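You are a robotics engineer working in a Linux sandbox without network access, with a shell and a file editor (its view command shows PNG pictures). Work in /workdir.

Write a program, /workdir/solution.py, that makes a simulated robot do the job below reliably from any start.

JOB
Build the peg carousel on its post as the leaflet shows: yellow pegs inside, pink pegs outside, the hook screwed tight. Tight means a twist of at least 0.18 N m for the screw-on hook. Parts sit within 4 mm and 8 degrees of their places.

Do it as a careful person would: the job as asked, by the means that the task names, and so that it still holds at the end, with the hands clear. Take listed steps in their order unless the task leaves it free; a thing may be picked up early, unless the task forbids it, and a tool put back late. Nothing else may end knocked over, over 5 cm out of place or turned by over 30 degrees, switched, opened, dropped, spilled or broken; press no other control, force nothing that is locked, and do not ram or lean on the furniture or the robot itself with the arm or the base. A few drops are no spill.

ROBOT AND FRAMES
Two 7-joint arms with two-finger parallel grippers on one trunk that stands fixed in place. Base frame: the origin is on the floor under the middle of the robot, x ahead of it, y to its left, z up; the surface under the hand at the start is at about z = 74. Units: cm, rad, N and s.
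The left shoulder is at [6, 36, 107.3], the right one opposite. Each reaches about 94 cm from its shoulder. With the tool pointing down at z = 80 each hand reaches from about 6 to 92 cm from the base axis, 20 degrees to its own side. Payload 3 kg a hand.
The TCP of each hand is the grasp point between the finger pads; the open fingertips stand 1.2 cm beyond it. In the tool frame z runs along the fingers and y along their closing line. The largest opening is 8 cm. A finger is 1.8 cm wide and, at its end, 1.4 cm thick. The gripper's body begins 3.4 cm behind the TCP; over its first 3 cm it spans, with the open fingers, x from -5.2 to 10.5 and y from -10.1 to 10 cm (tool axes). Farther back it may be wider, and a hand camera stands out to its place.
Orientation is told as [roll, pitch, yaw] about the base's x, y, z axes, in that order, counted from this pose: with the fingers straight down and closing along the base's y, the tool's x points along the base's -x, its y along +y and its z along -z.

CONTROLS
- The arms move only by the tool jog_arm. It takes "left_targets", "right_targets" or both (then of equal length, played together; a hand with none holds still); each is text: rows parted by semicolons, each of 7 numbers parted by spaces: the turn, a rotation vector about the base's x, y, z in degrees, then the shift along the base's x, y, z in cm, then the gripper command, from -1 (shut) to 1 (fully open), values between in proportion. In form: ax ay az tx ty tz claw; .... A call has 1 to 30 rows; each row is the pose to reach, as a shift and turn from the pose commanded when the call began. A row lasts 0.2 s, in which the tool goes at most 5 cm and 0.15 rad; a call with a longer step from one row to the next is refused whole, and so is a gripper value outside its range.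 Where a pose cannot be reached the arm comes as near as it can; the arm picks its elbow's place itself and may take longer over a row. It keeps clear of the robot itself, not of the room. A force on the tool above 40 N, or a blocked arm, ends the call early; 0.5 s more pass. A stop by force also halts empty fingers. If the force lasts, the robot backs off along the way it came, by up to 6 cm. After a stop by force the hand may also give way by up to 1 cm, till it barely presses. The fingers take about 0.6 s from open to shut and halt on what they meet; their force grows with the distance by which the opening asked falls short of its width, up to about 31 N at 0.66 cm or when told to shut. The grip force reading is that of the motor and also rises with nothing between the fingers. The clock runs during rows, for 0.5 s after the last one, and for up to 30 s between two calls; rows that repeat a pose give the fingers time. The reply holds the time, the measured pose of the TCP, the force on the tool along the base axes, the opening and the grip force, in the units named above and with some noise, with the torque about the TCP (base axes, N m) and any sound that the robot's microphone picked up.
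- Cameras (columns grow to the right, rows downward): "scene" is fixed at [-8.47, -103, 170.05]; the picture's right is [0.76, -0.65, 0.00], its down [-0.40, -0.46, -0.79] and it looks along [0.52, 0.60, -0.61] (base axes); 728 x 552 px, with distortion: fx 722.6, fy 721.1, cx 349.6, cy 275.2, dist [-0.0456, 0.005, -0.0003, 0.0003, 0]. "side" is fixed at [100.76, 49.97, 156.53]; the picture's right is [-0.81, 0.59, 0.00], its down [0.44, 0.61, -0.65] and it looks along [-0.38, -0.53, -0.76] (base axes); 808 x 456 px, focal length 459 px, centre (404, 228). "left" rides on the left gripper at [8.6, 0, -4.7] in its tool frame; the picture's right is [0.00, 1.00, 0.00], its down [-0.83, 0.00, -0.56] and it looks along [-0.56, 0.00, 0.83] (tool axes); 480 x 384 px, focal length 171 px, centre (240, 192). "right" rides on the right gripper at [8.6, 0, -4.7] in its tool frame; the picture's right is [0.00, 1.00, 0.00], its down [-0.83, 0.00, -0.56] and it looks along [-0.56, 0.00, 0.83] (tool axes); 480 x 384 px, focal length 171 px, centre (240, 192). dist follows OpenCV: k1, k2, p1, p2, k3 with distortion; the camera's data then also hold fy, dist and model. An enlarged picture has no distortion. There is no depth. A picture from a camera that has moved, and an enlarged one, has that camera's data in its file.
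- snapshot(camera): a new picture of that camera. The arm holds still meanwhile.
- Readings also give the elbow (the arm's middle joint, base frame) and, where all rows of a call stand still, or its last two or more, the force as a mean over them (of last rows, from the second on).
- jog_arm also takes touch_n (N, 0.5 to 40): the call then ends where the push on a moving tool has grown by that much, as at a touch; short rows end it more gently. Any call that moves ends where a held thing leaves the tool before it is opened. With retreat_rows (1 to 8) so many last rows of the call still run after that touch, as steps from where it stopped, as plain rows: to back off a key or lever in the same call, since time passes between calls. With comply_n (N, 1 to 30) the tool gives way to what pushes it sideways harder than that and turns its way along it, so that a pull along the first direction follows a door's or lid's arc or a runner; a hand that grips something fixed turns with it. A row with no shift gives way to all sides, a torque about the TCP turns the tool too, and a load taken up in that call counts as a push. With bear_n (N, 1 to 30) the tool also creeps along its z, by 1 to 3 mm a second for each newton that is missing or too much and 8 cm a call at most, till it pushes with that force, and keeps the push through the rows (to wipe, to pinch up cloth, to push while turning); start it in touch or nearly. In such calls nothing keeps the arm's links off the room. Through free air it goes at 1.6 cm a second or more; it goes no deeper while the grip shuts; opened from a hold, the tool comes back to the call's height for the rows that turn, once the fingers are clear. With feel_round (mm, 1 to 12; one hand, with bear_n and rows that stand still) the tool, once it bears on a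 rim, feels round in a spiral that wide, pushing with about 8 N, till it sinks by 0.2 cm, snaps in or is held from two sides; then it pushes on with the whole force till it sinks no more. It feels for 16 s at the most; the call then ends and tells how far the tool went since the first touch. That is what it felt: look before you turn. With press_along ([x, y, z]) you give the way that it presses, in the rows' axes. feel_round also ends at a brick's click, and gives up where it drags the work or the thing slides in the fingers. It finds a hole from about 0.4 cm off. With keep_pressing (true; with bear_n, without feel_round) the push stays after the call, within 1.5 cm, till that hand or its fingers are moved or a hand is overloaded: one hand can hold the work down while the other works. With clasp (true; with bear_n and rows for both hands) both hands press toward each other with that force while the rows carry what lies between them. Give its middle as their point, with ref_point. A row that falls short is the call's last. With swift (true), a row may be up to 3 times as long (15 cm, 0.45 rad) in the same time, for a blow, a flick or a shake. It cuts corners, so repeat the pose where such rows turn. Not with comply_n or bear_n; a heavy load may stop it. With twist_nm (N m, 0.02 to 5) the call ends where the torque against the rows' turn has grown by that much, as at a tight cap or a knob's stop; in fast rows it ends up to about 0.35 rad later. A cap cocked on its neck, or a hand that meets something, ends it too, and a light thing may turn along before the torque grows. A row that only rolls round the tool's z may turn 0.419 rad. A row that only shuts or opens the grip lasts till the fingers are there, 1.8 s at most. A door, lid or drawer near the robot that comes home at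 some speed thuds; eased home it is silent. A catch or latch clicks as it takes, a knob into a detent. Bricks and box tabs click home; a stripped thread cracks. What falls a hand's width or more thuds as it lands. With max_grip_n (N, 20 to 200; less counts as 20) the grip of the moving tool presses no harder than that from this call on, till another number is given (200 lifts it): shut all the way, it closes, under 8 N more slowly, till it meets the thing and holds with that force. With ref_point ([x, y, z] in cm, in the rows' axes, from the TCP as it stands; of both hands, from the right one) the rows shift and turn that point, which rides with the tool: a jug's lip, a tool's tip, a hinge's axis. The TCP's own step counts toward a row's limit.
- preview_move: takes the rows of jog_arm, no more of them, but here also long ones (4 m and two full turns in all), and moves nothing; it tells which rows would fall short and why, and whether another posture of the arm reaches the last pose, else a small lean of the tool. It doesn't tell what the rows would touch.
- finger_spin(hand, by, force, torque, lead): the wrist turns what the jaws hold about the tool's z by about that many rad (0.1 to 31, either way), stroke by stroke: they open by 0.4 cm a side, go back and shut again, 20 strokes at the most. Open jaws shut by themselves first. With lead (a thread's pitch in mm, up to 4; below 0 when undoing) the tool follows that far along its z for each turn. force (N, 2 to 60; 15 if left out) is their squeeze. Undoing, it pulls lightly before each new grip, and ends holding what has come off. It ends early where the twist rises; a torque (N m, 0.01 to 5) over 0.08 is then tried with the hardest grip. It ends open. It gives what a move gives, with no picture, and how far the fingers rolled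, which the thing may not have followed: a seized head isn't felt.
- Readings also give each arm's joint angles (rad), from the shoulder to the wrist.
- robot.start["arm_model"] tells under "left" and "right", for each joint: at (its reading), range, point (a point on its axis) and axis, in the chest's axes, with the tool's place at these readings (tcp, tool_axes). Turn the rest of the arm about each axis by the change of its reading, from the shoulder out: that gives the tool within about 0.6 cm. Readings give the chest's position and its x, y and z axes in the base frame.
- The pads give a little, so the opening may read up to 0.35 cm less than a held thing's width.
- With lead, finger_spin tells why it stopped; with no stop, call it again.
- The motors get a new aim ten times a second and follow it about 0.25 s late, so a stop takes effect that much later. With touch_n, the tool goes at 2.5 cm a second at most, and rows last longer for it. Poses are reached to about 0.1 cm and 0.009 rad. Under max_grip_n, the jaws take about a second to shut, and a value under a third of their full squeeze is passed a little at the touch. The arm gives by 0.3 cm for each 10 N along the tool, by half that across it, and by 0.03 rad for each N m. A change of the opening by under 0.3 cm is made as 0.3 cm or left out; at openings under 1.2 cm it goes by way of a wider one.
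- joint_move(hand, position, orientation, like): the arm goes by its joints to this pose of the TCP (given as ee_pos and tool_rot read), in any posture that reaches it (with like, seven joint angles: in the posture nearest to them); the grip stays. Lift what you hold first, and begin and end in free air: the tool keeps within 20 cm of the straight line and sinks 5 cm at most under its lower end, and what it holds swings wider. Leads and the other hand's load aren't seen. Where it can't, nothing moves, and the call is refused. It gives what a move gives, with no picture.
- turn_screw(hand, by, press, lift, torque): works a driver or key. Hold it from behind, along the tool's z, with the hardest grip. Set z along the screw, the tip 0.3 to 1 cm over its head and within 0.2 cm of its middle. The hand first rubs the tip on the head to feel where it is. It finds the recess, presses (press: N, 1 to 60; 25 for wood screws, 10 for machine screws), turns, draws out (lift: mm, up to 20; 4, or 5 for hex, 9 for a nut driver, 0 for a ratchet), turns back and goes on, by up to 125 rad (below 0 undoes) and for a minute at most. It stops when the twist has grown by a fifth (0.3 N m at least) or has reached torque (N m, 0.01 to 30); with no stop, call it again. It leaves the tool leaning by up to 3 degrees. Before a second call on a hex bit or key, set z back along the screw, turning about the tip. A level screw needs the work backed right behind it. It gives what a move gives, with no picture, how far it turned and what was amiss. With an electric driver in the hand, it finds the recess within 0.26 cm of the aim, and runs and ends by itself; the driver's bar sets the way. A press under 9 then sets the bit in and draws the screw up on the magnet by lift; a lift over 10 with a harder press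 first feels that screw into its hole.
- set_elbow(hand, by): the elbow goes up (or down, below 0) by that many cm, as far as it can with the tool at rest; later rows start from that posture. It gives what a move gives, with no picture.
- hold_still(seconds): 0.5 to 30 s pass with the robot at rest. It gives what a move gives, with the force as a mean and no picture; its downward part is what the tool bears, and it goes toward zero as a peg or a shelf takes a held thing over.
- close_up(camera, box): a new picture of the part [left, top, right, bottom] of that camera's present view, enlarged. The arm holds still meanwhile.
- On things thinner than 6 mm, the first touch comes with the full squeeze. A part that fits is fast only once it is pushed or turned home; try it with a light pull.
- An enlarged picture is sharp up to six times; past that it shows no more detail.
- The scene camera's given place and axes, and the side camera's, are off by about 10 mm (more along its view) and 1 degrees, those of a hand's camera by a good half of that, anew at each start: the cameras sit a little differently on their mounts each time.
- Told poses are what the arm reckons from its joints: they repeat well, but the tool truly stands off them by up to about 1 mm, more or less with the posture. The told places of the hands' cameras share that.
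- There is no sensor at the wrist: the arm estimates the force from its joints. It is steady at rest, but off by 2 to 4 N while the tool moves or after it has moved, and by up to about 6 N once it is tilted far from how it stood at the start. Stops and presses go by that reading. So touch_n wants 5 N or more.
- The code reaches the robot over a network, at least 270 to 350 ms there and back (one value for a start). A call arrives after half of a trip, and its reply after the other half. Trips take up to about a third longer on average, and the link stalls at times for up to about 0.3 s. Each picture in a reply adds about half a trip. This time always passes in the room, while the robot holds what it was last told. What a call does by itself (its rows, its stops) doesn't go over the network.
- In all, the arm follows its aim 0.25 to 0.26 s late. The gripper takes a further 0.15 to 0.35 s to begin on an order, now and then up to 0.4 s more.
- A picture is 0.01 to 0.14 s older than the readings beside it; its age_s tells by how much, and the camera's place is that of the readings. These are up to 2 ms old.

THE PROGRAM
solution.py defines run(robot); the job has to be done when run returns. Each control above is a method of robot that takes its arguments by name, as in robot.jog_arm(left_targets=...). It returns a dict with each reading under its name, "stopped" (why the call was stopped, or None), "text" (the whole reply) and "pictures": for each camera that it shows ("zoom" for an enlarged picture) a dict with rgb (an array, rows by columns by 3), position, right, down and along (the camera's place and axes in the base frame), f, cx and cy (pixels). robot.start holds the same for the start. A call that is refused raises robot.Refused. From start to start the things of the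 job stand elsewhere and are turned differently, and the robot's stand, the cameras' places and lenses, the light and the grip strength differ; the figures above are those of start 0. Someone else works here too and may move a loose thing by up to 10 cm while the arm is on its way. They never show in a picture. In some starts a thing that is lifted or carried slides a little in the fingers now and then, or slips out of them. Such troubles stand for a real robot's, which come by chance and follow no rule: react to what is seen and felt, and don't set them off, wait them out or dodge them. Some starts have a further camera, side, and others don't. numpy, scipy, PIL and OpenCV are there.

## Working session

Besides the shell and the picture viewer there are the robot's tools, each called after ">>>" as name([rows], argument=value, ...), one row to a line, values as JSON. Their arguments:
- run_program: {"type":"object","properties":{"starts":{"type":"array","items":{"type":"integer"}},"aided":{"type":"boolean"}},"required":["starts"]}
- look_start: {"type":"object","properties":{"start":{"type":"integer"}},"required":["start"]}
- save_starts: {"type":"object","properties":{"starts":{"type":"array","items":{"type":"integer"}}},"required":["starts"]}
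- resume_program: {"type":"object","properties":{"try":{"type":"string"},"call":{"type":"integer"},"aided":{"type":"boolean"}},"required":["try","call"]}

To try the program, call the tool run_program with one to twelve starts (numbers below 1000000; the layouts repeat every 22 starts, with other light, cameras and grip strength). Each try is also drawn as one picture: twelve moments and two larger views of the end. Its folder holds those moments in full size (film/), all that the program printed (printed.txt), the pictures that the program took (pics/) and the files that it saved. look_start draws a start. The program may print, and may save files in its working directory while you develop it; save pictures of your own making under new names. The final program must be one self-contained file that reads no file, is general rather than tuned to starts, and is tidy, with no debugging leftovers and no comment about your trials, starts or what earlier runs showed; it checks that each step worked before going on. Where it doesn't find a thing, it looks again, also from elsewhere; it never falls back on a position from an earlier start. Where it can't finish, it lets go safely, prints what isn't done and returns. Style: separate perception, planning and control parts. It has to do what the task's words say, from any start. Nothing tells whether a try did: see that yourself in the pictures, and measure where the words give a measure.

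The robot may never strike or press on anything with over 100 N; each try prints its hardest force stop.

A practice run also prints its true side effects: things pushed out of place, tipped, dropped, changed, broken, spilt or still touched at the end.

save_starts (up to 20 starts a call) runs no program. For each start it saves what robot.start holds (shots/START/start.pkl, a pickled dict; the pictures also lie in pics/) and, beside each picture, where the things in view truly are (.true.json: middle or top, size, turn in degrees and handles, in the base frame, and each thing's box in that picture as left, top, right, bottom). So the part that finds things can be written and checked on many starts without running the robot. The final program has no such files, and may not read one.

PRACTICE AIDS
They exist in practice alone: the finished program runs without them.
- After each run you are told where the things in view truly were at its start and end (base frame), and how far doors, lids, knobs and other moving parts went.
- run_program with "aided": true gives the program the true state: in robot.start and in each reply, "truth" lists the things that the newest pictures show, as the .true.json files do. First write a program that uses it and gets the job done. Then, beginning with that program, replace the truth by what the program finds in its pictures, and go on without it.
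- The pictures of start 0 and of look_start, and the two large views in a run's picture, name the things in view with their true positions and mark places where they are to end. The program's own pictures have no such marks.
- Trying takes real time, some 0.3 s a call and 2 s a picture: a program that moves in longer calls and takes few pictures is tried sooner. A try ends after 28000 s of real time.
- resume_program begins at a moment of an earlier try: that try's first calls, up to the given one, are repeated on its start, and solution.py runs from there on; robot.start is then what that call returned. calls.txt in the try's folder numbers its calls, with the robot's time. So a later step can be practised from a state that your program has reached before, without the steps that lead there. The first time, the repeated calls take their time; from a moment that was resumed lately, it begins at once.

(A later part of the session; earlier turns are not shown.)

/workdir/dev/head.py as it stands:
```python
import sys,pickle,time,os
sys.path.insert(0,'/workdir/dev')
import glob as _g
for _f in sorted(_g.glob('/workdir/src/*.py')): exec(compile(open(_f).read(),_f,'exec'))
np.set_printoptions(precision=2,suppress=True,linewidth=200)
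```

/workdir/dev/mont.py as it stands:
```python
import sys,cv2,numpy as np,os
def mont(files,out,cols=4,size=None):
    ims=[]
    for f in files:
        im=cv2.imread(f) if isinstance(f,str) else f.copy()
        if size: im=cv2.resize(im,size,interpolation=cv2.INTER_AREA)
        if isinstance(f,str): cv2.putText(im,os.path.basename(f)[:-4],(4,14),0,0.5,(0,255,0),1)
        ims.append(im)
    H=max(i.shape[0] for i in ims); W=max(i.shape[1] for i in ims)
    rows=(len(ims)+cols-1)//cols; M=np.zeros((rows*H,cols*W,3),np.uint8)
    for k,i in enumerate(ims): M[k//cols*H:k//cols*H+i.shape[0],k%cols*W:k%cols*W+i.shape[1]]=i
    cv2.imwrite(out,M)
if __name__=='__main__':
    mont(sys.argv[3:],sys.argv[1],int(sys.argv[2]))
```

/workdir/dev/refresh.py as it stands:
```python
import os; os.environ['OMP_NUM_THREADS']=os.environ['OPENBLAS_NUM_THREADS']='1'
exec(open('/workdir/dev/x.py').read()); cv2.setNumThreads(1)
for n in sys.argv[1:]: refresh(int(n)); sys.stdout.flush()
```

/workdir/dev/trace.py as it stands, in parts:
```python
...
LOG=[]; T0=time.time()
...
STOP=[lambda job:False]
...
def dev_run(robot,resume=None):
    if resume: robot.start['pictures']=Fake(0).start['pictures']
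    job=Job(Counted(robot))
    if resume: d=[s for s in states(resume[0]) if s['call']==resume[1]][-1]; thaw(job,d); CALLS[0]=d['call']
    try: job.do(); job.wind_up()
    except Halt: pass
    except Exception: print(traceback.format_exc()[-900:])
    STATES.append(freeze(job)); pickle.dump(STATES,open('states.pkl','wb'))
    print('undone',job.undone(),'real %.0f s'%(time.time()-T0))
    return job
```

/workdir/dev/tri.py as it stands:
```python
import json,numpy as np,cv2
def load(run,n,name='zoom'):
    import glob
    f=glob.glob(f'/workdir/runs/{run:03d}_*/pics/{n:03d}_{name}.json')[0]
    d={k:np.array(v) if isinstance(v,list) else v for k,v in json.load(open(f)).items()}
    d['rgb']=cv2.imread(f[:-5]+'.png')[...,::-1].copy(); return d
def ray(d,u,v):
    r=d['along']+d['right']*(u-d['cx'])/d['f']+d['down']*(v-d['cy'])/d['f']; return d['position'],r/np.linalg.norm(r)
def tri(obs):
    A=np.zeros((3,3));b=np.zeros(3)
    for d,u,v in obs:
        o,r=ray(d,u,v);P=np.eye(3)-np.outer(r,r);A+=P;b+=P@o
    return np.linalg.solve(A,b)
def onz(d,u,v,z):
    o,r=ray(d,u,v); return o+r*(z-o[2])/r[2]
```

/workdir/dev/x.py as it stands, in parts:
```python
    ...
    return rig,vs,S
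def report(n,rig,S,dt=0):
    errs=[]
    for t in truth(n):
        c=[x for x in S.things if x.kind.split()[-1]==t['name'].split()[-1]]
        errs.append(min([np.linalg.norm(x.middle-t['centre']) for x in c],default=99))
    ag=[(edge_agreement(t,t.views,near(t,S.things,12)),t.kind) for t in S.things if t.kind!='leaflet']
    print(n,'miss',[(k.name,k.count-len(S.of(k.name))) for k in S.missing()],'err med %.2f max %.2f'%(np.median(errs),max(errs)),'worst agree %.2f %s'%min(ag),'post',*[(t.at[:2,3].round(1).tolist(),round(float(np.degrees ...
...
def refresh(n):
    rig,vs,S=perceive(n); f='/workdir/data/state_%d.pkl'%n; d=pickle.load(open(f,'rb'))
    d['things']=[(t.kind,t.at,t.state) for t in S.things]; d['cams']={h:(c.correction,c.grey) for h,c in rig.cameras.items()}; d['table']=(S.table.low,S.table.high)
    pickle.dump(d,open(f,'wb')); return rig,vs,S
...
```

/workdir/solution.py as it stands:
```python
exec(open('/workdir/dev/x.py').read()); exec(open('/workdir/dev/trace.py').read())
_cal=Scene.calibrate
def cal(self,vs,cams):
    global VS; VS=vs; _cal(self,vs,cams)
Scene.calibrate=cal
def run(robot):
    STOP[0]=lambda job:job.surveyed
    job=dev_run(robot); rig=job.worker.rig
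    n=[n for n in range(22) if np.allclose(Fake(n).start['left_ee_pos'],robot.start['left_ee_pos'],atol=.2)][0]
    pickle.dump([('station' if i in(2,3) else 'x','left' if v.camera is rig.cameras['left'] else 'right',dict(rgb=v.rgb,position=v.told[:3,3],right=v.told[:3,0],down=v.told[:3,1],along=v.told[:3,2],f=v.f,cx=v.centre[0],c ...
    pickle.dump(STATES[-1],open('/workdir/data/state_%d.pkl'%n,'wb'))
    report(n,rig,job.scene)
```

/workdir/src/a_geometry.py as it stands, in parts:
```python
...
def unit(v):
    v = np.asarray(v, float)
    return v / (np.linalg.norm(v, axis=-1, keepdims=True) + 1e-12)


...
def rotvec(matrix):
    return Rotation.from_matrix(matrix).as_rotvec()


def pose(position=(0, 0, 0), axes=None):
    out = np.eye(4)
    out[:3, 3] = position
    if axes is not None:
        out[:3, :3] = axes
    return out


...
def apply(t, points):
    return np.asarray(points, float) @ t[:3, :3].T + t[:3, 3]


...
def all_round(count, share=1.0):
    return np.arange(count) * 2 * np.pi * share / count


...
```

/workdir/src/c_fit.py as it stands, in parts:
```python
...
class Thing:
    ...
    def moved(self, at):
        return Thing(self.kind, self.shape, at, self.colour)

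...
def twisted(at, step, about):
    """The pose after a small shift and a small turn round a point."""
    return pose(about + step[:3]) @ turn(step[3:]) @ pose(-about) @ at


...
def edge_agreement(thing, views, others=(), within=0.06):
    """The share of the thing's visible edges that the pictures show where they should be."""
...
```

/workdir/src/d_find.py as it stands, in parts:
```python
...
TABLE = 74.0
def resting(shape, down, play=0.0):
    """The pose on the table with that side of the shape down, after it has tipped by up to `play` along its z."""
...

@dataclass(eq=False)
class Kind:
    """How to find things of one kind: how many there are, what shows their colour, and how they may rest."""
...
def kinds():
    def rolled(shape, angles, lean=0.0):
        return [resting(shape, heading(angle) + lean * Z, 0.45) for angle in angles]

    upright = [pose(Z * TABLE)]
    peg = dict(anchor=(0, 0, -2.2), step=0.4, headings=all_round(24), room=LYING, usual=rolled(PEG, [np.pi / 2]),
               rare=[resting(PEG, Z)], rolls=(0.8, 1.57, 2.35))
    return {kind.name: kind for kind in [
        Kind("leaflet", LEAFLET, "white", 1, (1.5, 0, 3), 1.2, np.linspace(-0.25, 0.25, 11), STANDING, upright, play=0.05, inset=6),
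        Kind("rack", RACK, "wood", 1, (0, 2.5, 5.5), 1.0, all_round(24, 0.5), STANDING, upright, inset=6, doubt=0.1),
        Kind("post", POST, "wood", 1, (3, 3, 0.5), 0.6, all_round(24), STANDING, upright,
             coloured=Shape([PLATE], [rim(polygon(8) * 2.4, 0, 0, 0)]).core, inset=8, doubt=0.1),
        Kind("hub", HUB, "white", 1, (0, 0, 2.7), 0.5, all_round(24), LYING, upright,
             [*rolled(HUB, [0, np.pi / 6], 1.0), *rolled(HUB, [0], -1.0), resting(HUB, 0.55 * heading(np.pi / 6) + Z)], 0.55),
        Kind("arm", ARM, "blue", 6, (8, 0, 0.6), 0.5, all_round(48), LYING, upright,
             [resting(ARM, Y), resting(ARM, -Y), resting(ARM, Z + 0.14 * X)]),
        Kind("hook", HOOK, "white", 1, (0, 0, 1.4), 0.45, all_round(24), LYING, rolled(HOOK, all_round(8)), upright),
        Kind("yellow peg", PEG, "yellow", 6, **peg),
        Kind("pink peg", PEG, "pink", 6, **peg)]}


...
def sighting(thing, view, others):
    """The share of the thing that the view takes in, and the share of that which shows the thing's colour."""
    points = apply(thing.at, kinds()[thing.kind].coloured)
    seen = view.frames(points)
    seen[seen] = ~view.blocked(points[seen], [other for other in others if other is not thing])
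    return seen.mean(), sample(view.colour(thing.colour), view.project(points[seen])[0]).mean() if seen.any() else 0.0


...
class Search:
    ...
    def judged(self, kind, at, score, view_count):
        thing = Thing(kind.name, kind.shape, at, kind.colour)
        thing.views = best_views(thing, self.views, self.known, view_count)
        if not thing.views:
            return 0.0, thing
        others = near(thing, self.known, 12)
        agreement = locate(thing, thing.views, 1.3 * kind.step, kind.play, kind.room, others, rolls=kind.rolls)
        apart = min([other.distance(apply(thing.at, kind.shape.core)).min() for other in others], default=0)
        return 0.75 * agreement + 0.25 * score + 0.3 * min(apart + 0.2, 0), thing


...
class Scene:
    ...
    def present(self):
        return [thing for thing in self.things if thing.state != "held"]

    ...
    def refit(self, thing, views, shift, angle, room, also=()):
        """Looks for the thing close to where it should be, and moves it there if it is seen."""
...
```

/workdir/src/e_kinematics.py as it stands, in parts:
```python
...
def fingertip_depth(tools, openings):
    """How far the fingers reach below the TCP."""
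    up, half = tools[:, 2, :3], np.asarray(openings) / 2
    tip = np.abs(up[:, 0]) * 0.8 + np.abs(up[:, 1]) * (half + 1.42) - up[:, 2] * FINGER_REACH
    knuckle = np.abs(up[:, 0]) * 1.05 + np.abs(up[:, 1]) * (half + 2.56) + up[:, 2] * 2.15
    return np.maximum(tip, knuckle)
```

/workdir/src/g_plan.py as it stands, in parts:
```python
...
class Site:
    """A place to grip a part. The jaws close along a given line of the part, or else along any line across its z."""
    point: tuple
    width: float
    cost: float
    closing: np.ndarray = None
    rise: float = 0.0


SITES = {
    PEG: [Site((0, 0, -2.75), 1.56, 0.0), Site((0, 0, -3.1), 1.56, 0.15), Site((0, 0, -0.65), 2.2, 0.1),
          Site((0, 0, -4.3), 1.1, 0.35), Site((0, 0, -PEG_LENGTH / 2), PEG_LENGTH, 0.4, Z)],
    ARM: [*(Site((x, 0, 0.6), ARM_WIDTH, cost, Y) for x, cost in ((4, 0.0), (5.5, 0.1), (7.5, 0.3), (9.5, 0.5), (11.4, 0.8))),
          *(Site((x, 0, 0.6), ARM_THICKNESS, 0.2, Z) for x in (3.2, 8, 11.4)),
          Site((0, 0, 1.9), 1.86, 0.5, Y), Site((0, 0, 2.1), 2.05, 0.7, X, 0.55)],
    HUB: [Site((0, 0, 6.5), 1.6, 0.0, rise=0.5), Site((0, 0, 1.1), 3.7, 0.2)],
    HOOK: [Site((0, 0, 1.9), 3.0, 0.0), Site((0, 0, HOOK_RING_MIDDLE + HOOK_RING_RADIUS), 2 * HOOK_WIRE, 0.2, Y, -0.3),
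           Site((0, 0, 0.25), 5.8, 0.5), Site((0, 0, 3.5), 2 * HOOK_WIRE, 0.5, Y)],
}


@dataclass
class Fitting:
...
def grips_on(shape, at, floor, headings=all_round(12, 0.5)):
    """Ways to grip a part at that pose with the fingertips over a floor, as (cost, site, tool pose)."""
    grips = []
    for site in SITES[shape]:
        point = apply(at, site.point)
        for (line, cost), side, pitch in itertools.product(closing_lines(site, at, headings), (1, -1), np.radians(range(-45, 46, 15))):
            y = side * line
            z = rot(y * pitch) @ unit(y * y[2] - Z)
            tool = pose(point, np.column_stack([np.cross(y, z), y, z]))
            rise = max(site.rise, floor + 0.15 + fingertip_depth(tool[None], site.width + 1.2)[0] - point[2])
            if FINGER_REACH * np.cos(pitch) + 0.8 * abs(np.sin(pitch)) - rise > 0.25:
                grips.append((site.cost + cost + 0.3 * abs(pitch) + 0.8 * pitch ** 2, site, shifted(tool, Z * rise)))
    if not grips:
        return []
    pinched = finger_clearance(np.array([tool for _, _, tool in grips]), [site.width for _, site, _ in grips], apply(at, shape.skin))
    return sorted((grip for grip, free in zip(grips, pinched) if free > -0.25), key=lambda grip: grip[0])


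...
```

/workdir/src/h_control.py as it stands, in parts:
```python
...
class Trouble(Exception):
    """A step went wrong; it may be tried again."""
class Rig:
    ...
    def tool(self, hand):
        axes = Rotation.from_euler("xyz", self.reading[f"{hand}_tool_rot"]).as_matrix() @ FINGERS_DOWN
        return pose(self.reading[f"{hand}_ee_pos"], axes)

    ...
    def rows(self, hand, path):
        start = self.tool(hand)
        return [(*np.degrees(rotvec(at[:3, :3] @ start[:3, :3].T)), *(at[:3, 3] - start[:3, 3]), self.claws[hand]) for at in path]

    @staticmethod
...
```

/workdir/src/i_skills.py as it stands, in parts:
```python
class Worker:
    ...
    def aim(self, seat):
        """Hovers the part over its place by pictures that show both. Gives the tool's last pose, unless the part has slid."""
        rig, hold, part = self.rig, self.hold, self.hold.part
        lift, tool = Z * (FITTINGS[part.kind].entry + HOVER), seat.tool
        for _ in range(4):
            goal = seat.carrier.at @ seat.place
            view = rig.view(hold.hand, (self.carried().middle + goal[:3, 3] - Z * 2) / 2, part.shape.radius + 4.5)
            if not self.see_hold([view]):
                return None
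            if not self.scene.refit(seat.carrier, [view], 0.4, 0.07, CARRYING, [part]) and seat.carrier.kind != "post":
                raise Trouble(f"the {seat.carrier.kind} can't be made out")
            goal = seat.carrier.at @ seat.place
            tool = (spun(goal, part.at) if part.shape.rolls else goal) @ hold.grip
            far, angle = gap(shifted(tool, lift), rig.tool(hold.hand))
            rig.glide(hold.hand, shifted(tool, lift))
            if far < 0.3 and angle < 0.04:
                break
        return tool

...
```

View /workdir/pics/m.png

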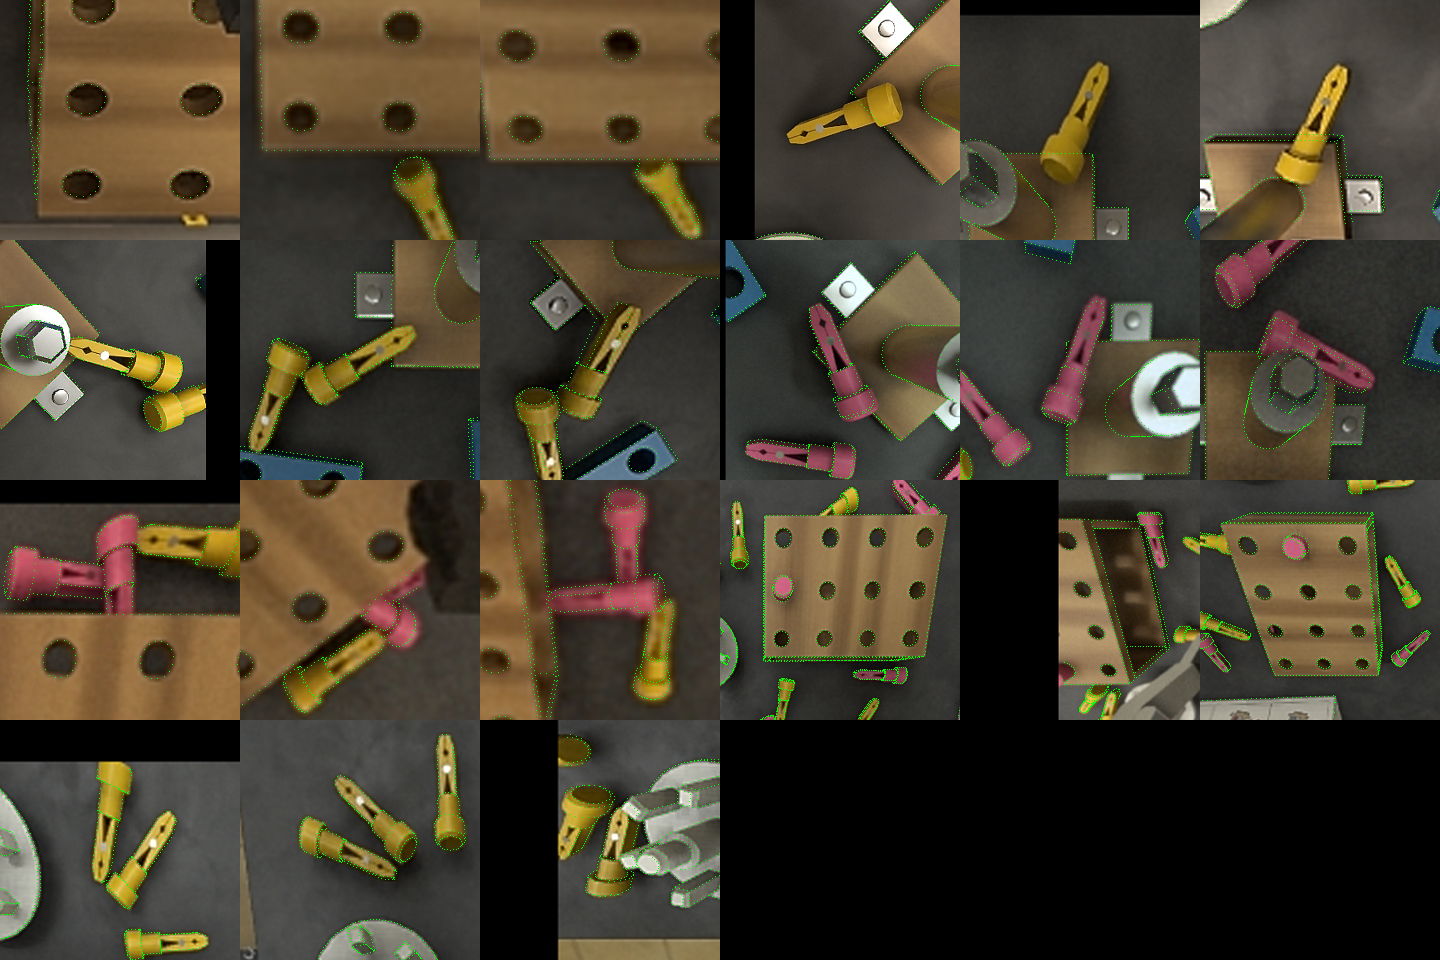

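```bash
cd /workdir; python3 - <<'EOF'
p='src/d_find.py'; s=open(p).read()
s=s.replace('''    upright = [pose(Z * TABLE)]
    peg = dict(anchor=(0, 0, -2.2), step=0.4, headings=all_round(24), room=LYING, usual=rolled(PEG, [np.pi / 2]),
               rare=[resting(PEG, Z)], rolls=(0.8, 1.57, 2.35))
''','''    upright, lying = [pose(Z * TABLE)], rolled(PEG, [np.pi / 2])
    propped = [twisted(lying[0], np.r_[Z * lift, Y * tilt], Z * (TABLE + 0.8)) for lift, tilt in ((0.7, 0.25), (0.7, -0.25), (1.2, 0))]
    peg = dict(anchor=(0, 0, -2.2), step=0.4, headings=all_round(24), room=LYING, usual=lying,
               rare=[*propped, resting(PEG, Z)], rolls=(0.8, 1.57, 2.35))
''')
s=s.replace('''        apart = min([other''','''        if kind.shape.rolls and len(thing.views) > 1:
            propped = thing.moved(thing.at)
            fit([propped], thing.views, [LEANING], (0.7, 0.4, 0.2, 0.1), others)
            agreement, thing.at = max((agreement, thing.at), (edge_agreement(propped, thing.views, others) - 0.03, propped.at),
                                      key=lambda option: option[0])
        apart = min([other''')
open(p,'w').write(s)
p='src/g_plan.py'; s=open(p).read()
s=s.replace('''        point = apply(at, site.point)
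''','''        point = apply(at, site.point)
        lowest_tip = max(floor + 0.15, point[2] - site.sink)
''')
s=s.replace("rise = max(site.rise, floor + 0.15 + fingertip_depth(tool[None], site.width + 1.2)[0] - point[2])","rise = max(0, lowest_tip + fingertip_depth(tool[None], site.width + 1.2)[0] - point[2])")
s=s.replace('''    """A place to grip a part. The jaws close along a given line of the part, or else along any line across its z."""''','''    """A place to grip a part. The jaws close along a given line of the part, or else along any line across its z.
    The fingertips go no more than `sink` below it."""''')
s=s.replace("    rise: float = 0.0\n","    sink: float = 0.6\n")
a=s.index("SITES = {"); b=s.index("@dataclass\nclass Fitting")
s=s[:a]+'''SITES = {
    PEG: [Site((0, 0, -2.75), 1.56, 0.0), Site((0, 0, -3.1), 1.56, 0.15), Site((0, 0, -0.6), 2.2, 0.1),
          Site((0, 0, -4.3), 1.1, 0.35), Site((0, 0, -PEG_LENGTH / 2), PEG_LENGTH, 0.6, Z)],
    ARM: [*(Site((x, 0, 0.6), ARM_WIDTH, cost, Y) for x, cost in ((4, 0.0), (5.5, 0.1), (7.5, 0.3), (9.5, 0.5), (11.4, 0.8))),
          *(Site((x, 0, 0.6), ARM_THICKNESS, 0.2, Z, 1.2) for x in (3.2, 8, 11.4)),
          Site((0, 0, 1.9), 1.86, 0.5, Y, 1.2), Site((0, 0, 2.1), 2.05, 0.7, X)],
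    HUB: [Site((0, 0, 6.5), 1.6, 0.0, sink=0.7), Site((0, 0, 1.1), 3.7, 0.2, sink=1.5)],
    HOOK: [Site((0, 0, 1.9), 3.0, 0.0, sink=1.5), Site((0, 0, HOOK_RING_MIDDLE + HOOK_RING_RADIUS - 0.25), 2 * HOOK_WIRE, 0.2, Y, 1.5),
           Site((0, 0, 0.25), 5.8, 0.5, sink=1.5), Site((0, 0, 3.5), 2 * HOOK_WIRE, 0.5, Y, 1.5)],
}


'''+s[b:]
open(p,'w').write(s)
EOF
python3 -c "
exec(open('/workdir/dev/x.py').read())
for r in kinds()['pink peg'].rare+kinds()['pink peg'].usual: print(r[:3,2],apply(r,[(0,0,0),(0,0,-6.9)]).ravel())"
(python3 dev/refresh.py 0 2 3 6 & python3 dev/refresh.py 1 7 8 4; wait)
```

```text
[ 0.99  0.   -0.13] [ 3.43  0.   75.09 -3.41  0.   75.98]
[0.93 0.   0.36] [ 3.21  0.   76.79 -3.22  0.   74.28]
[0.99 0.   0.12] [ 3.42  0.   76.45 -3.42  0.   75.62]
[-0.  0. -1.] [ 0.   0.  74.   0.   0.  80.9]
[0.99 0.   0.12] [ 3.42  0.   75.25 -3.42  0.   74.42]
0 miss [] err med 0.11 max 0.22 worst agree 0.74 pink peg post ([62.9, -15.0], -179.8) 39s
1 miss [] err med 0.11 max 0.22 worst agree 0.81 pink peg post ([68.0, -10.0], 180.0) 40s
2 miss [('yellow peg', 1)] err med 0.08 max 7.51 worst agree 0.83 yellow peg post ([58.0, -5.0], -0.1) 41s
7 miss [] err med 0.12 max 0.21 worst agree 0.82 pink peg post ([63.0, -15.0], 0.2) 47s
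3 miss [] err med 0.11 max 0.27 worst agree 0.80 pink peg post ([57.9, -25.0], -179.8) 44s
8 miss [] err med 0.16 max 0.24 worst agree 0.78 pink peg post ([67.9, -15.1], -180.0) 43s
6 miss [] err med 0.08 max 0.14 worst agree 0.78 yellow peg post ([63.0, -20.0], -179.9) 37s
4 miss [] err med 0.05 max 0.12 worst agree 0.71 pink peg post ([63.0, -20.0], 180.0) 35s
```

```bash
cd /workdir; sed -i 's/STOP\[0\]=lambda job:job.surveyed/STOP[0]=lambda job:job.surveyed and job.scene.missing() in ([],job.given_up_on)/' solution.py; sed -i "s/^def report(n,rig,S,dt=0):/def report(n,rig,S,dt=0):/" dev/x.py; sed -i "s/print('undone',job.undone(),/print('undone',job.undone()[:2],/" dev/trace.py; sed -i '1i import os; os.environ["OMP_NUM_THREADS"]=os.environ["OPENBLAS_NUM_THREADS"]="1"' dev/plansim.py; cp solution.py dev/survey_solution.py; (python3 dev/plansim.py 0 -v > /tmp/ps0.txt 2>&1 & python3 dev/plansim.py 1 -v > /tmp/ps1.txt 2>&1; wait); cut -c1-110 /tmp/ps0.txt | tail -58; tail -5 /tmp/ps1.txt
```

```text
#0 t265 r23 pick left yellow peg site(0, 0, -4.3) [56.2   4.33 75.52] tilt15 open2.9 cost0.83
#0 t279 r23 put_down left yellow peg site(0, 0, -4.3) [56.3  40.16 75.6 ] tilt15 open2.5 cost0.02
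#0 t287 r25 pick left pink peg site(0, 0, -3.45) [67.07  5.45 75.64] tilt45 open8.0 cost1.99
#0 t296 r25 put_down left pink peg site(0, 0, -3.45) [65.11 45.8  75.6 ] tilt7 open8.0 cost0.02
#0 t305 r27 pick right hub site(0, 0, 6.5) [45.96 15.01 81.02] tilt0 open3.4 cost0.05
#0 t320 r27 mount on post [ 62.94 -14.95  89.59] tilt0 cost0.02
#0 t329 r28 pick right arm site(4, 0, 0.6) [ 72.09 -40.57  75.35] tilt0 open4.5 cost0.04
#0 t337 r29 mount on hub [ 69.43 -11.19  86.91] tilt0 cost0.08
#0 t348 r30 pick right arm site(5.5, 0, 0.6) [ 50.5  -37.66  75.35] tilt0 open4.5 cost0.14
#0 t357 r30 mount on hub [ 62.97 -23.96  86.91] tilt1 cost0.03
#0 t365 r31 pick right arm site(4, 0, 0.6) [ 65.54 -48.46  75.35] tilt0 open4.5 cost0.03
#0 t373 r31 mount on hub [62.92 -7.45 86.78] tilt0 cost0.13
#0 t385 r32 pick right arm site(5.5, 0, 0.6) [ 48.54 -58.46  75.35] tilt0 open4.5 cost0.14
#0 t395 r32 mount on hub [ 55.16 -19.48  86.78] tilt0 cost0.02
#0 t405 r34 pick right arm site(5.5, 0, 0.6) [ 66.54 -66.46  75.35] tilt0 open4.5 cost0.16
#0 t414 r34 mount on hub [ 70.75 -19.43  86.78] tilt0 cost0.06
#0 t424 r35 pick right arm site(5.5, 0, 0.6) [ 85.45 -52.54  75.52] tilt15 open4.5 cost0.87
#0 t433 r35 mount on hub [ 55.13 -10.5   87.09] tilt15 cost0.56
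#0 t447 r38 pick left hook site(0, 0, 1.9) [69.23 36.04 76.69] tilt15 open4.8 cost0.35
#0 t461 r41 hand_over to right [0.   0.   6.85] [63.3  12.82 88.76]
#0 t475 r41 mount on hub [ 62.94 -14.95  95.93] tilt0 cost0.02
#0 t499 r57 pick left yellow peg site(0, 0, -2.75) [49.96 27.71 75.57] tilt0 open3.4 cost0.08
#0 t513 r61 hand_over to right [0.   0.   0.22] [66.33  5.06 92.79]
#0 t526 r62 mount on arm [ 70.58 -19.33  88.2 ] tilt15 cost0.28
#0 t543 r73 pick left yellow peg site(0, 0, -2.75) [45.91 36.16 75.57] tilt0 open3.4 cost0.20
#0 t557 r77 hand_over to right [0.   0.   0.22] [66.33  5.06 92.79]
#0 t574 r78 mount on arm [ 70.55 -10.53  88.2 ] tilt15 cost0.28
#0 t591 r87 pick left yellow peg site(0, 0, -2.75) [54.96 40.91 75.77] tilt15 open3.4 cost0.15
#0 t606 r90 hand_over to right [0.   0.   0.22] [61.47 14.91 92.47]
#0 t623 r90 mount on arm [ 62.97 -23.75  88.2 ] tilt15 cost0.30
#0 t640 r100 pick right yellow peg site(0, 0, -3.1) [ 50.73 -74.14  75.69] tilt15 open3.4 cost0.39
#0 t649 r103 hand_over to left [0.   0.   0.05] [61.48 17.37 92.48]
#0 t669 r103 mount on arm [62.92 -6.15 88.03] tilt0 cost0.04
#0 t689 r109 pick left yellow peg site(0, 0, -2.75) [50.65  3.09 75.67] tilt15 open2.2 cost0.90
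#0 t697 r110 hand_over to right [0.   0.   0.05] [61.4   9.76 92.4 ]
#0 t714 r111 mount on arm [ 55.31 -10.58  88.03] tilt0 cost0.04
#0 t729 r116 pick left yellow peg site(0, 0, -3.45) [ 45.56 -26.94  75.88] tilt30 open8.0 cost1.48
#0 t746 r119 hand_over to right [0.   0.   0.29] [71.28  4.98 99.19]
#0 t763 r120 mount on arm [ 55.34 -19.38  88.27] tilt30 cost0.77
#0 t778 r130 pick left pink peg site(0, 0, -3.1) [45.4   1.73 75.64] tilt15 open3.4 cost0.38
#0 t794 r135 hand_over to right [0.   0.   0.05] [61.49  9.64 92.49]
#0 t811 r136 mount on arm [ 75.35 -22.07  88.04] tilt0 cost0.01
#0 t826 r141 pick right pink peg site(0, 0, -3.1) [ 63.06 -39.09  75.69] tilt15 open3.4 cost0.36
#0 t833 r144 hand_over to left [0.   0.   0.05] [61.48 17.37 92.48]
#0 t850 r145 mount on arm [62.9  -0.65 88.02] tilt0 cost0.02
#0 t868 r151 pick left pink peg site(0, 0, -3.1) [60.58 29.43 75.55] tilt15 open3.4 cost0.37
#0 t876 r155 hand_over to right [0.   0.   0.05] [60.63  9.64 92.62]
#0 t891 r156 mount on arm [ 62.99 -29.25  88.04] tilt0 cost0.01
#0 t908 r165 pick right pink peg site(0, 0, -2.75) [ 57.46 -67.29  75.74] tilt15 open3.4 cost0.16
#0 t916 r168 hand_over to left [0.   0.   0.22] [66.25 12.09 92.61]
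#0 t935 r168 mount on arm [50.54 -7.84 88.19] tilt15 cost0.31
#0 t952 r175 pick left pink peg site(0, 0, -3.1) [65.39 45.26 75.77] tilt15 open3.4 cost0.36
#0 t961 r177 hand_over to right [0.   0.   0.05] [60.64  9.66 92.63]
#0 t976 r178 mount on arm [75.31 -7.77 88.03] tilt0 cost0.02
#0 t998 r181 pick left pink peg site(0, 0, -3.1) [79.87 26.28 75.65] tilt15 open3.4 cost0.53
#0 t1015 r183 hand_over to right [0.   0.   0.22] [60.24  5.41 93.08]
#0 t1032 r183 mount on arm [ 50.58 -22.14  88.2 ] tilt15 cost0.32
0 undone [] picks 32 downs 12 overs 13 unreach 0 real 183 []
#0 t430 r23 mount on hub [61.48 -6.25 86.8 ] tilt0 cost0.16
Trying again: no arm can be gripped.
Trying again: no arm can be gripped.
Trying again: no arm can be gripped.
1 undone ['1 x arm to mount', '1 x hook to mount', '6 x yellow peg to mount'] picks 18 downs 12 overs 0 unreach 0 real 24 []
```

```bash
cd /workdir; cat > solution.py <<'EOF'
exec(open('/workdir/dev/x.py').read()); exec(open('/workdir/dev/trace.py').read())
def run(robot):
    STOP[0]=lambda job:sum('!!' in l for l in LOG)>=4
    dev_run(robot)
EOF
nohup python3 dev/plansim.py 2 3 4 6 7 8 11 > /tmp/ps.txt 2>&1 &
```

```text
(no output)
```

>>> run_program(starts=[0])

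```text
start 0: the program ran to its end; ended at 608 s after 338 calls; force stops 0; side effects: pc arm1 is still touched; picture: runs/023_start0/film.png
truly, at the start (base frame, cm): carousel hub middle [46.0, 14.9, 77.7], turned -71.0 degrees; carousel arm middle [58.8, -22.2, 75.4], turned 120.0 degrees; carousel arm middle [50.6, -37.9, 75.4], turned -92.0 degrees; carousel arm middle [75.6, -19.2, 75.4], turned -79.0 degrees; carousel arm middle [85.7, -52.7, 75.4], turned -55.0 degrees; carousel arm middle [71.7, -38.9, 75.4], turned 104.0 degrees; carousel arm middle [46.5, -11.7, 75.4], turned -175.0 degrees; swivel peg middle [50.8, 3.7, 74.8], turned -8.0 degrees; swivel peg middle [56.1, 5.1, 74.8], turned -170.0 degrees; swivel peg middle [63.2, -2.2, 74.8], turned 109.0 degrees; swivel peg middle [57.2, -6.6, 74.8], turned -180.0 degrees; swivel peg middle [79.9, -4.8, 74.8], turned 101.0 degrees; swivel peg middle [82.0, -15.6, 74.8], turned 140.0 degrees; swivel peg middle [74.5, -4.4, 74.9], turned 5.0 degrees; swivel peg middle [79.8, 25.9, 74.8], turned 148.0 degrees; swivel peg middle [69.8, -16.2, 74.9], turned -33.0 degrees
truly, at the end (base frame, cm): carousel hub middle [63.0, -14.9, 86.3], turned -90.0 degrees; carousel arm middle [67.2, -48.5, 75.4], turned 1.0 degrees; carousel arm middle [62.8, -24.1, 91.0], turned -91.0 degrees; carousel arm middle [66.5, -66.8, 75.4], turned -90.0 degrees; carousel arm middle [85.7, -52.7, 75.4], turned -55.0 degrees; carousel arm middle [63.0, -5.7, 86.5], turned 90.0 degrees; carousel arm middle [48.4, -58.5, 75.4], turned -179.0 degrees; swivel peg middle [50.8, 3.7, 74.8], turned -8.0 degrees; swivel peg middle [55.7, 40.5, 74.8], turned -120.0 degrees; swivel peg middle [45.8,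 -27.3, 74.8], turned 119.0 degrees; swivel peg middle [50.7, 28.3, 74.8], turned -60.0 degrees; swivel peg middle [45.6, 35.4, 74.8], turned 150.0 degrees; swivel peg middle [58.1, -74.6, 74.8], turned 150.0 degrees; swivel peg middle [55.5, -66.9, 74.9], turned -41.0 degrees; swivel peg middle [79.8, 25.9, 74.8], turned 148.0 degrees; swivel peg middle [63.1, -39.6, 74.9], turned -47.0 degrees
Trying again: the hub isn't in the right hand.
Trying again: the hub can't be made out.
Trying again: the hub can't be made out.
Trying again: the hub can't be made out.
undone ['5 x arm to mount', '1 x hook to mount'] real 462 s
```

```bash
cd /workdir; cut -c1-135 runs/023_start0/log.txt | sed -n '1,200p' | awk 'NR<14 || NR>60'; cat /tmp/ps.txt
```

```text
#0 t0 r0 survey
      preview left hand would fall short: row 19, 20 (row 19: joint 7 at its end (1 is at the shoulder); short by 0.4 cm and 1.082 rad;
      preview left hand would fall short: row 14, 15, 16, 17, 18, 19, 20 (row 14: joint 7 at its end (1 is at the shoulder); short by 0
      preview right hand would fall short: row 16, 17 (row 16: joint 2, 7 at its end (1 is at the shoulder); short by 0.4 cm and 0.541 
#45 t71 r79 pick right arm site(4, 0, 0.6) [ 59.59 -23.66  75.52] tilt15 open3.8 cost0.55
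      #48 refit arm agree 0.95 moved [-0.06  0.01  0.08] tilt 0.4 turn 0.4
      #51 refit arm agree 0.97 moved [-0.   -0.    0.02] tilt 0.2 turn 0.2
      #56 see_in_hand arm agree 0.86 moved [-0.08  0.02  0.03] tilt 0.1 turn 0.3
#56 t116 r98 put_down right arm site(4, 0, 0.6) [ 65.47 -48.49  75.57] tilt15 open4.1 cost0.05
      #59 see_in_hand arm agree 0.93 moved [-0.14  0.06 -0.02] tilt 2.7 turn 2.7
      #64 refit arm agree 1.00 moved [-0.   -0.17 -0.08] tilt 2.4 turn 2.9
#64 t129 r110 pick right yellow peg site(0, 0, -2.75) [57.14 -5.83 75.53] tilt0 open3.4 cost0.03
      #67 refit yellow peg agree 0.98 moved [ 0.01 -0.04  0.01] tilt 1.4 turn 1.6
      #208 refit yellow peg agree 0.95 moved [ 0.02  0.02 -0.06] tilt 0.3 turn 0.6
#208 t379 r287 pick right yellow peg site(0, 0, -3.45) [63.1  -2.19 75.42] tilt0 open8.0 cost0.72
      #211 refit yellow peg agree 0.93 moved [-0.01 -0.11  0.13] tilt 1.4 turn 1.9
      #216 see_in_hand yellow peg agree 0.78 moved [-0.09  0.09 -0.13] tilt 1.0 turn 12.7
#216 t396 r297 put_down right yellow peg site(0, 0, -3.45) [ 45.65 -26.95  75.65] tilt2 open8.0 cost0.08
      #219 see_in_hand yellow peg agree 0.81 moved [-0.01  0.03 -0.28] tilt 2.0 turn 3.0
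      #224 refit yellow peg agree 0.94 moved [ 0.2  -0.53  0.12] tilt 2.8 turn 28.8
#224 t408 r310 pick left yellow peg site(0, 0, -4.3) [56.16  4.38 75.52] tilt15 open2.9 cost0.84
      #229 refit yellow peg agree 0.98 moved [ 0.09 -0.04  0.05] tilt 0.5 turn 3.7
      #234 see_in_hand yellow peg agree 0.96 moved [-0.06  0.07  0.05] tilt 0.6 turn 2.6
#234 t431 r322 put_down left yellow peg site(0, 0, -4.3) [56.38 40.12 75.63] tilt15 open2.5 cost0.02
      #237 see_in_hand yellow peg agree 0.98 moved [-0.02 -0.03  0.03] tilt 0.1 turn 0.2
      #242 refit yellow peg agree 0.99 moved [ 0.16  0.02 -0.08] tilt 0.9 turn 1.1
#242 t443 r334 pick left pink peg site(0, 0, -3.45) [67.02  5.49 75.64] tilt45 open8.0 cost2.07
      #245 refit pink peg agree 0.95 moved [ 0.01 -0.11  0.08] tilt 1.3 turn 5.4
      #250 see_in_hand pink peg agree 0.96 moved [0.04 0.08 0.02] tilt 1.5 turn 20.0
#250 t458 r344 put_down left pink peg site(0, 0, -3.45) [62.6  45.78 75.64] tilt6 open8.0 cost0.02
      #253 see_in_hand pink peg agree 0.96 moved [ 0.02  0.02 -0.07] tilt 1.0 turn 21.6
#253 t464 r350 put_down left pink peg site(0, 0, -3.45) [62.55 45.78 75.58] tilt2 open8.0 cost0.02
      #256 see_in_hand pink peg agree 0.97 moved [-0.02  0.    0.06] tilt 0.1 turn 0.2
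      #261 refit pink peg agree 0.99 moved [ 0.52 -0.21 -0.13] tilt 2.9 turn 30.1
#261 t474 r359 pick right hub site(0, 0, 6.5) [45.89 15.01 81.  ] tilt0 open3.4 cost0.05
      #266 refit hub agree 0.92 moved [ 0.05 -0.06  0.05] tilt 0.3 turn 0.3
      stop jog_arm stopped in row 2 (right hand): the held thing left the tool; the commanded pose is now the measured one
   !! the hub isn't in the right hand
#272 t499 r372 search
#277 t512 r382 pick right hub site(0, 0, 6.5) [47.25 18.95 81.04] tilt0 open3.4 cost0.05
      #282 refit hub agree 0.95 moved [-0.05 -0.03 -0.02] tilt 0.3 turn 0.5
      #287 see_in_hand hub agree 0.94 moved [-0.04  0.06  0.01] tilt 0.5 turn 0.6
#287 t535 r396 mount on post [ 63.05 -15.01  89.59] tilt1 cost0.02
      #290 see_in_hand hub agree 0.94 moved [-0.02 -0.06  0.07] tilt 0.1 turn 0.1
      #290 refit post agree 0.96 moved [-0.02  0.06  0.  ] tilt 0.0 turn 0.1
      #292 see_in_hand hub agree 0.95 moved [-0.02  0.06 -0.05] tilt 0.3 turn 0.3
      #292 refit post agree 0.95 moved [ 0.   -0.01  0.  ] tilt 0.0 turn 0.0
      #297 refit hub agree 0.93 moved [-0.01 -0.03 -0.01] tilt 0.4 turn 0.4
#297 t549 r411 pick right arm site(4, 0, 0.6) [ 72.17 -40.56  75.35] tilt0 open4.5 cost0.04
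      #300 refit arm agree 1.00 moved [-0.17  0.06  0.06] tilt 1.3 turn 1.3
      #305 see_in_hand arm agree 0.98 moved [-0.14  0.13  0.03] tilt 0.3 turn 0.4
#305 t562 r419 mount on hub [62.97 -7.58 86.74] tilt0 cost0.13
      #308 see_in_hand arm agree 0.98 moved [-0.01 -0.13  0.02] tilt 0.1 turn 0.2
      #308 refit hub agree 0.90 moved [-0.   -0.01  0.04] tilt 0.1 turn 0.1
      #310 see_in_hand arm agree 0.98 moved [ 0.01  0.08 -0.09] tilt 0.5 turn 0.5
      #310 refit hub agree 0.88 moved [-0.    0.01 -0.01] tilt 0.0 turn 0.0
      #315 refit arm agree 0.78 moved [ 0.01  0.01 -0.22] tilt 0.6 turn 0.6
#315 t577 r436 pick right arm site(5.5, 0, 0.6) [ 50.51 -37.73  75.35] tilt0 open4.5 cost0.14
      #318 refit arm agree 1.00 moved [-0.06  0.11  0.09] tilt 0.1 turn 0.1
      #323 see_in_hand arm agree 1.00 moved [-0.13  0.08  0.05] tilt 0.3 turn 0.5
#323 t591 r444 mount on hub [ 63.04 -24.01  86.77] tilt0 cost0.02
      #326 see_in_hand arm agree 1.00 moved [-0.01  0.02 -0.01] tilt 0.3 turn 0.3
      #326 refit hub agree 0.96 moved [ 0.03  0.14 -0.  ] tilt 0.0 turn 0.6
      #328 see_in_hand arm agree 0.99 moved [0.08 0.01 0.02] tilt 0.2 turn 0.2
      #328 refit hub agree 0.00 moved [-0.01 -0.01 -0.  ] tilt 0.0 turn 1.4
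   !! the hub can't be made out
#328 t597 r450 mount on hub [ 62.92 -23.89  86.78] tilt0 cost0.02
      #331 see_in_hand arm agree 1.00 moved [-0.04  0.06 -0.02] tilt 0.4 turn 0.4
      #331 refit hub agree 0.88 moved [-0.01  0.01 -0.  ] tilt 0.0 turn 0.3
      #333 see_in_hand arm agree 0.99 moved [-0.05 -0.08  0.04] tilt 0.3 turn 0.3
      #333 refit hub agree 0.00 moved [-0.06  0.03 -0.  ] tilt 0.0 turn 0.9
   !! the hub can't be made out
#333 t602 r456 mount on hub [ 62.95 -23.86  86.75] tilt0 cost0.02
      #336 see_in_hand arm agree 1.00 moved [ 0.   -0.07 -0.07] tilt 0.1 turn 0.1
      #336 refit hub agree 1.00 moved [-0.05  0.02 -0.  ] tilt 0.0 turn 0.7
      #338 see_in_hand arm agree 0.99 moved [0.03 0.1  0.01] tilt 0.0 turn 0.1
      #338 refit hub agree 0.00 moved [-0.05  0.07 -0.  ] tilt 0.0 turn 0.8
   !! the hub can't be made out
2 undone ['1 x yellow peg to mount', '6 x pink peg to mount', 'the last check'] picks 20 downs 7 overs 6 unreach 0 real 69 ['no yellow peg is in sight.']
3 undone ['1 x yellow peg to mount', '6 x pink peg to mount', 'the last check'] picks 24 downs 11 overs 6 unreach 0 real 105 ['no yellow peg can be gripped.']
4 undone ['1 x hook to mount', '6 x yellow peg to mount', '6 x pink peg to mount'] picks 38 downs 31 overs 0 unreach 1 real 215 []
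```

View /workdir/runs/023_start0/film.png

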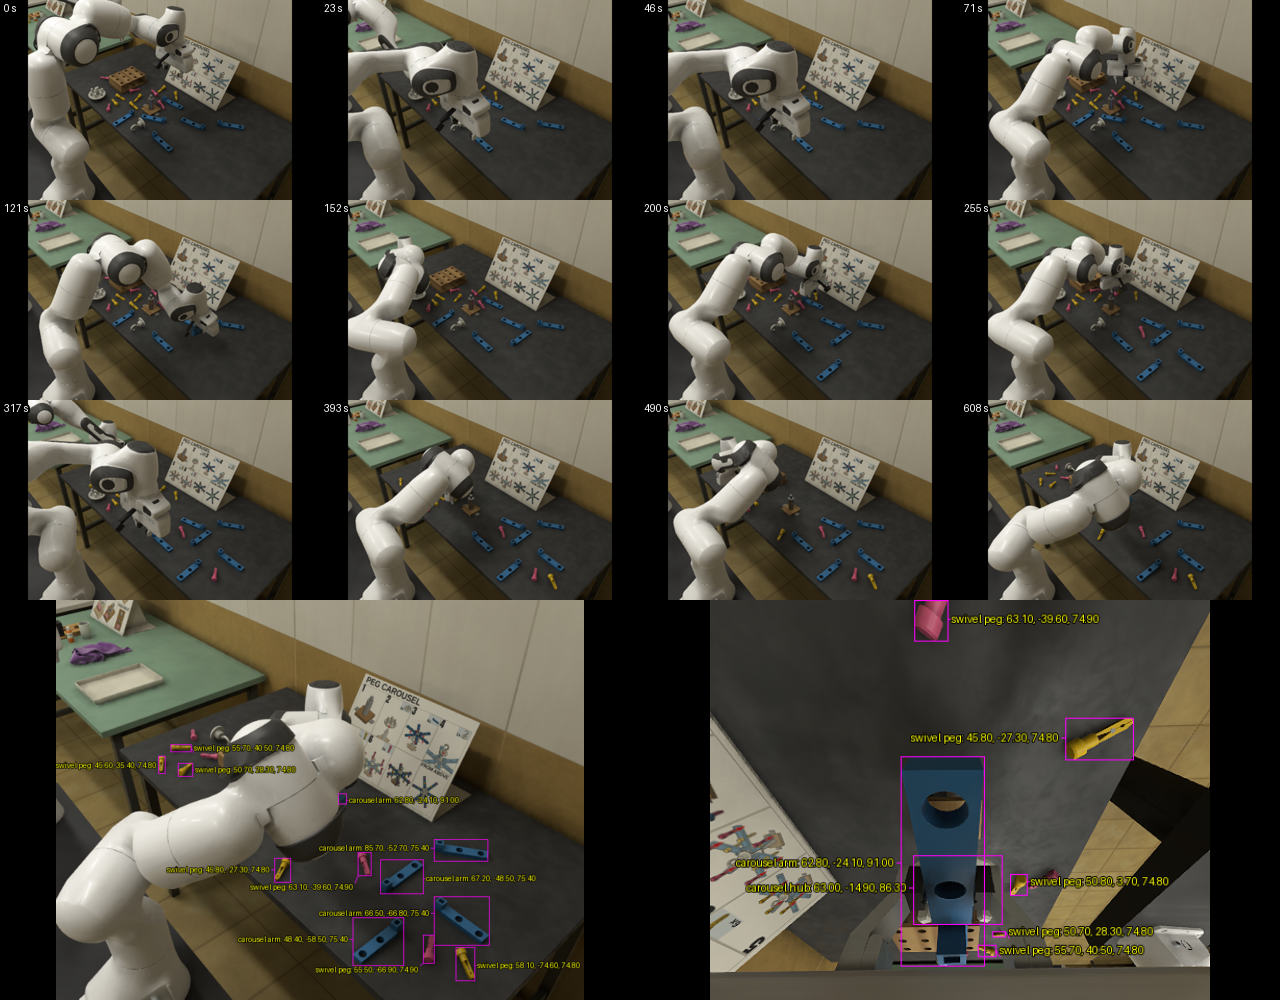

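```bash
cd /workdir; python3 - <<'EOF'
p='src/i_skills.py'; s=open(p).read()
s=s.replace('''            if not self.scene.refit(seat.carrier, [view], 0.4, 0.07, CARRYING, [part]) and seat.carrier.kind != "post":
                raise Trouble(f"the {seat.carrier.kind} can't be made out")
''','''            if sighting(seat.carrier, view, [part, *self.scene.present()])[0] > 0.3:
                self.scene.refit(seat.carrier, [view], 0.4, 0.07, CARRYING, [part])
''')
open(p,'w').write(s)
p='src/h_control.py'; s=open(p).read()
s=s.replace('''        start = self.tool(hand)
        return [(*np.degrees(rotvec(at[:3, :3] @ start[:3, :3].T)), *(at[:3, 3] - start[:3, 3]), self.claws[hand]) for at in path]
''','''        start, turns = self.tool(hand), [np.zeros(3)]
        for at in path:
            short = rotvec(at[:3, :3] @ start[:3, :3].T)
            turns.append(min(short, short - 2 * np.pi * unit(short), key=lambda way: np.linalg.norm(way - turns[-1])))
        return [(*np.degrees(way), *(at[:3, 3] - start[:3, 3]), self.claws[hand]) for way, at in zip(turns[1:], path)]
''')
open(p,'w').write(s)
EOF
cat > solution.py <<'EOF'
exec(open('/workdir/dev/x.py').read()); exec(open('/workdir/dev/trace.py').read())
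def run(robot):
    STOP[0]=lambda job:sum('!!' in l for l in LOG)>=3
    dev_run(robot,('023_start0',323))
EOF
```

```text
(no output)
```

>>> resume_program(try="023_start0", call=323)

```text
start 0: the program ran to its end; ended at 1882 s after 654 calls; force stops 0; side effects: none; picture: runs/024_start0/film.png
truly, at the start (base frame, cm): carousel hub middle [46.0, 14.9, 77.7], turned -71.0 degrees; carousel arm middle [58.8, -22.2, 75.4], turned 120.0 degrees; carousel arm middle [50.6, -37.9, 75.4], turned -92.0 degrees; carousel arm middle [75.6, -19.2, 75.4], turned -79.0 degrees; carousel arm middle [85.7, -52.7, 75.4], turned -55.0 degrees; carousel arm middle [71.7, -38.9, 75.4], turned 104.0 degrees; carousel arm middle [46.5, -11.7, 75.4], turned -175.0 degrees; swivel peg middle [50.8, 3.7, 74.8], turned -8.0 degrees; swivel peg middle [56.1, 5.1, 74.8], turned -170.0 degrees; swivel peg middle [63.2, -2.2, 74.8], turned 109.0 degrees; swivel peg middle [57.2, -6.6, 74.8], turned -180.0 degrees; swivel peg middle [79.9, -4.8, 74.8], turned 101.0 degrees; swivel peg middle [82.0, -15.6, 74.8], turned 140.0 degrees; swivel peg middle [74.5, -4.4, 74.9], turned 5.0 degrees; swivel peg middle [79.8, 25.9, 74.8], turned 148.0 degrees; swivel peg middle [69.8, -16.2, 74.9], turned -33.0 degrees
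truly, at the end (base frame, cm): carousel hub middle [63.0, -15.0, 86.2], turned -90.0 degrees; carousel arm middle [70.9, -10.2, 86.9], turned 32.0 degrees; carousel arm middle [63.2, -24.2, 86.9], turned -88.0 degrees; carousel arm middle [71.0, -19.5, 86.9], turned -29.0 degrees; carousel arm middle [54.9, -10.5, 86.9], turned 151.0 degrees; carousel arm middle [62.9, -5.8, 86.9], turned 91.0 degrees; carousel arm middle [55.1, -19.7, 86.9], turned -149.0 degrees; swivel peg middle [55.4, -10.7, 84.5], turned -72.0 degrees; swivel peg middle [63.1, -23.7, 84.5], turned -58.0 degrees; swivel peg middle [55.6, -19.4, 84.6], turned 0.0 degrees; swivel peg middle [70.4, -10.4, 84.6], turned 137.0 degrees; swivel peg middle [70.6, -19.2, 84.6], turned 118.0 degrees; swivel peg middle [62.9, -6.4, 84.6], turned -44.0 degrees; swivel peg middle [50.6, -8.1, 84.5], turned 90.0 degrees; swivel peg middle [79.8, 25.9, 74.8], turned 148.0 degrees; swivel peg middle [62.9, -0.8, 84.6], turned -53.0 degrees
Trying again: the yellow peg can't be gripped as planned.
Trying again: the pink peg isn't seen in its place.
Trying again: the pink peg isn't seen in its place.
undone ['4 x pink peg to mount', 'the last check'] real 1640 s
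```

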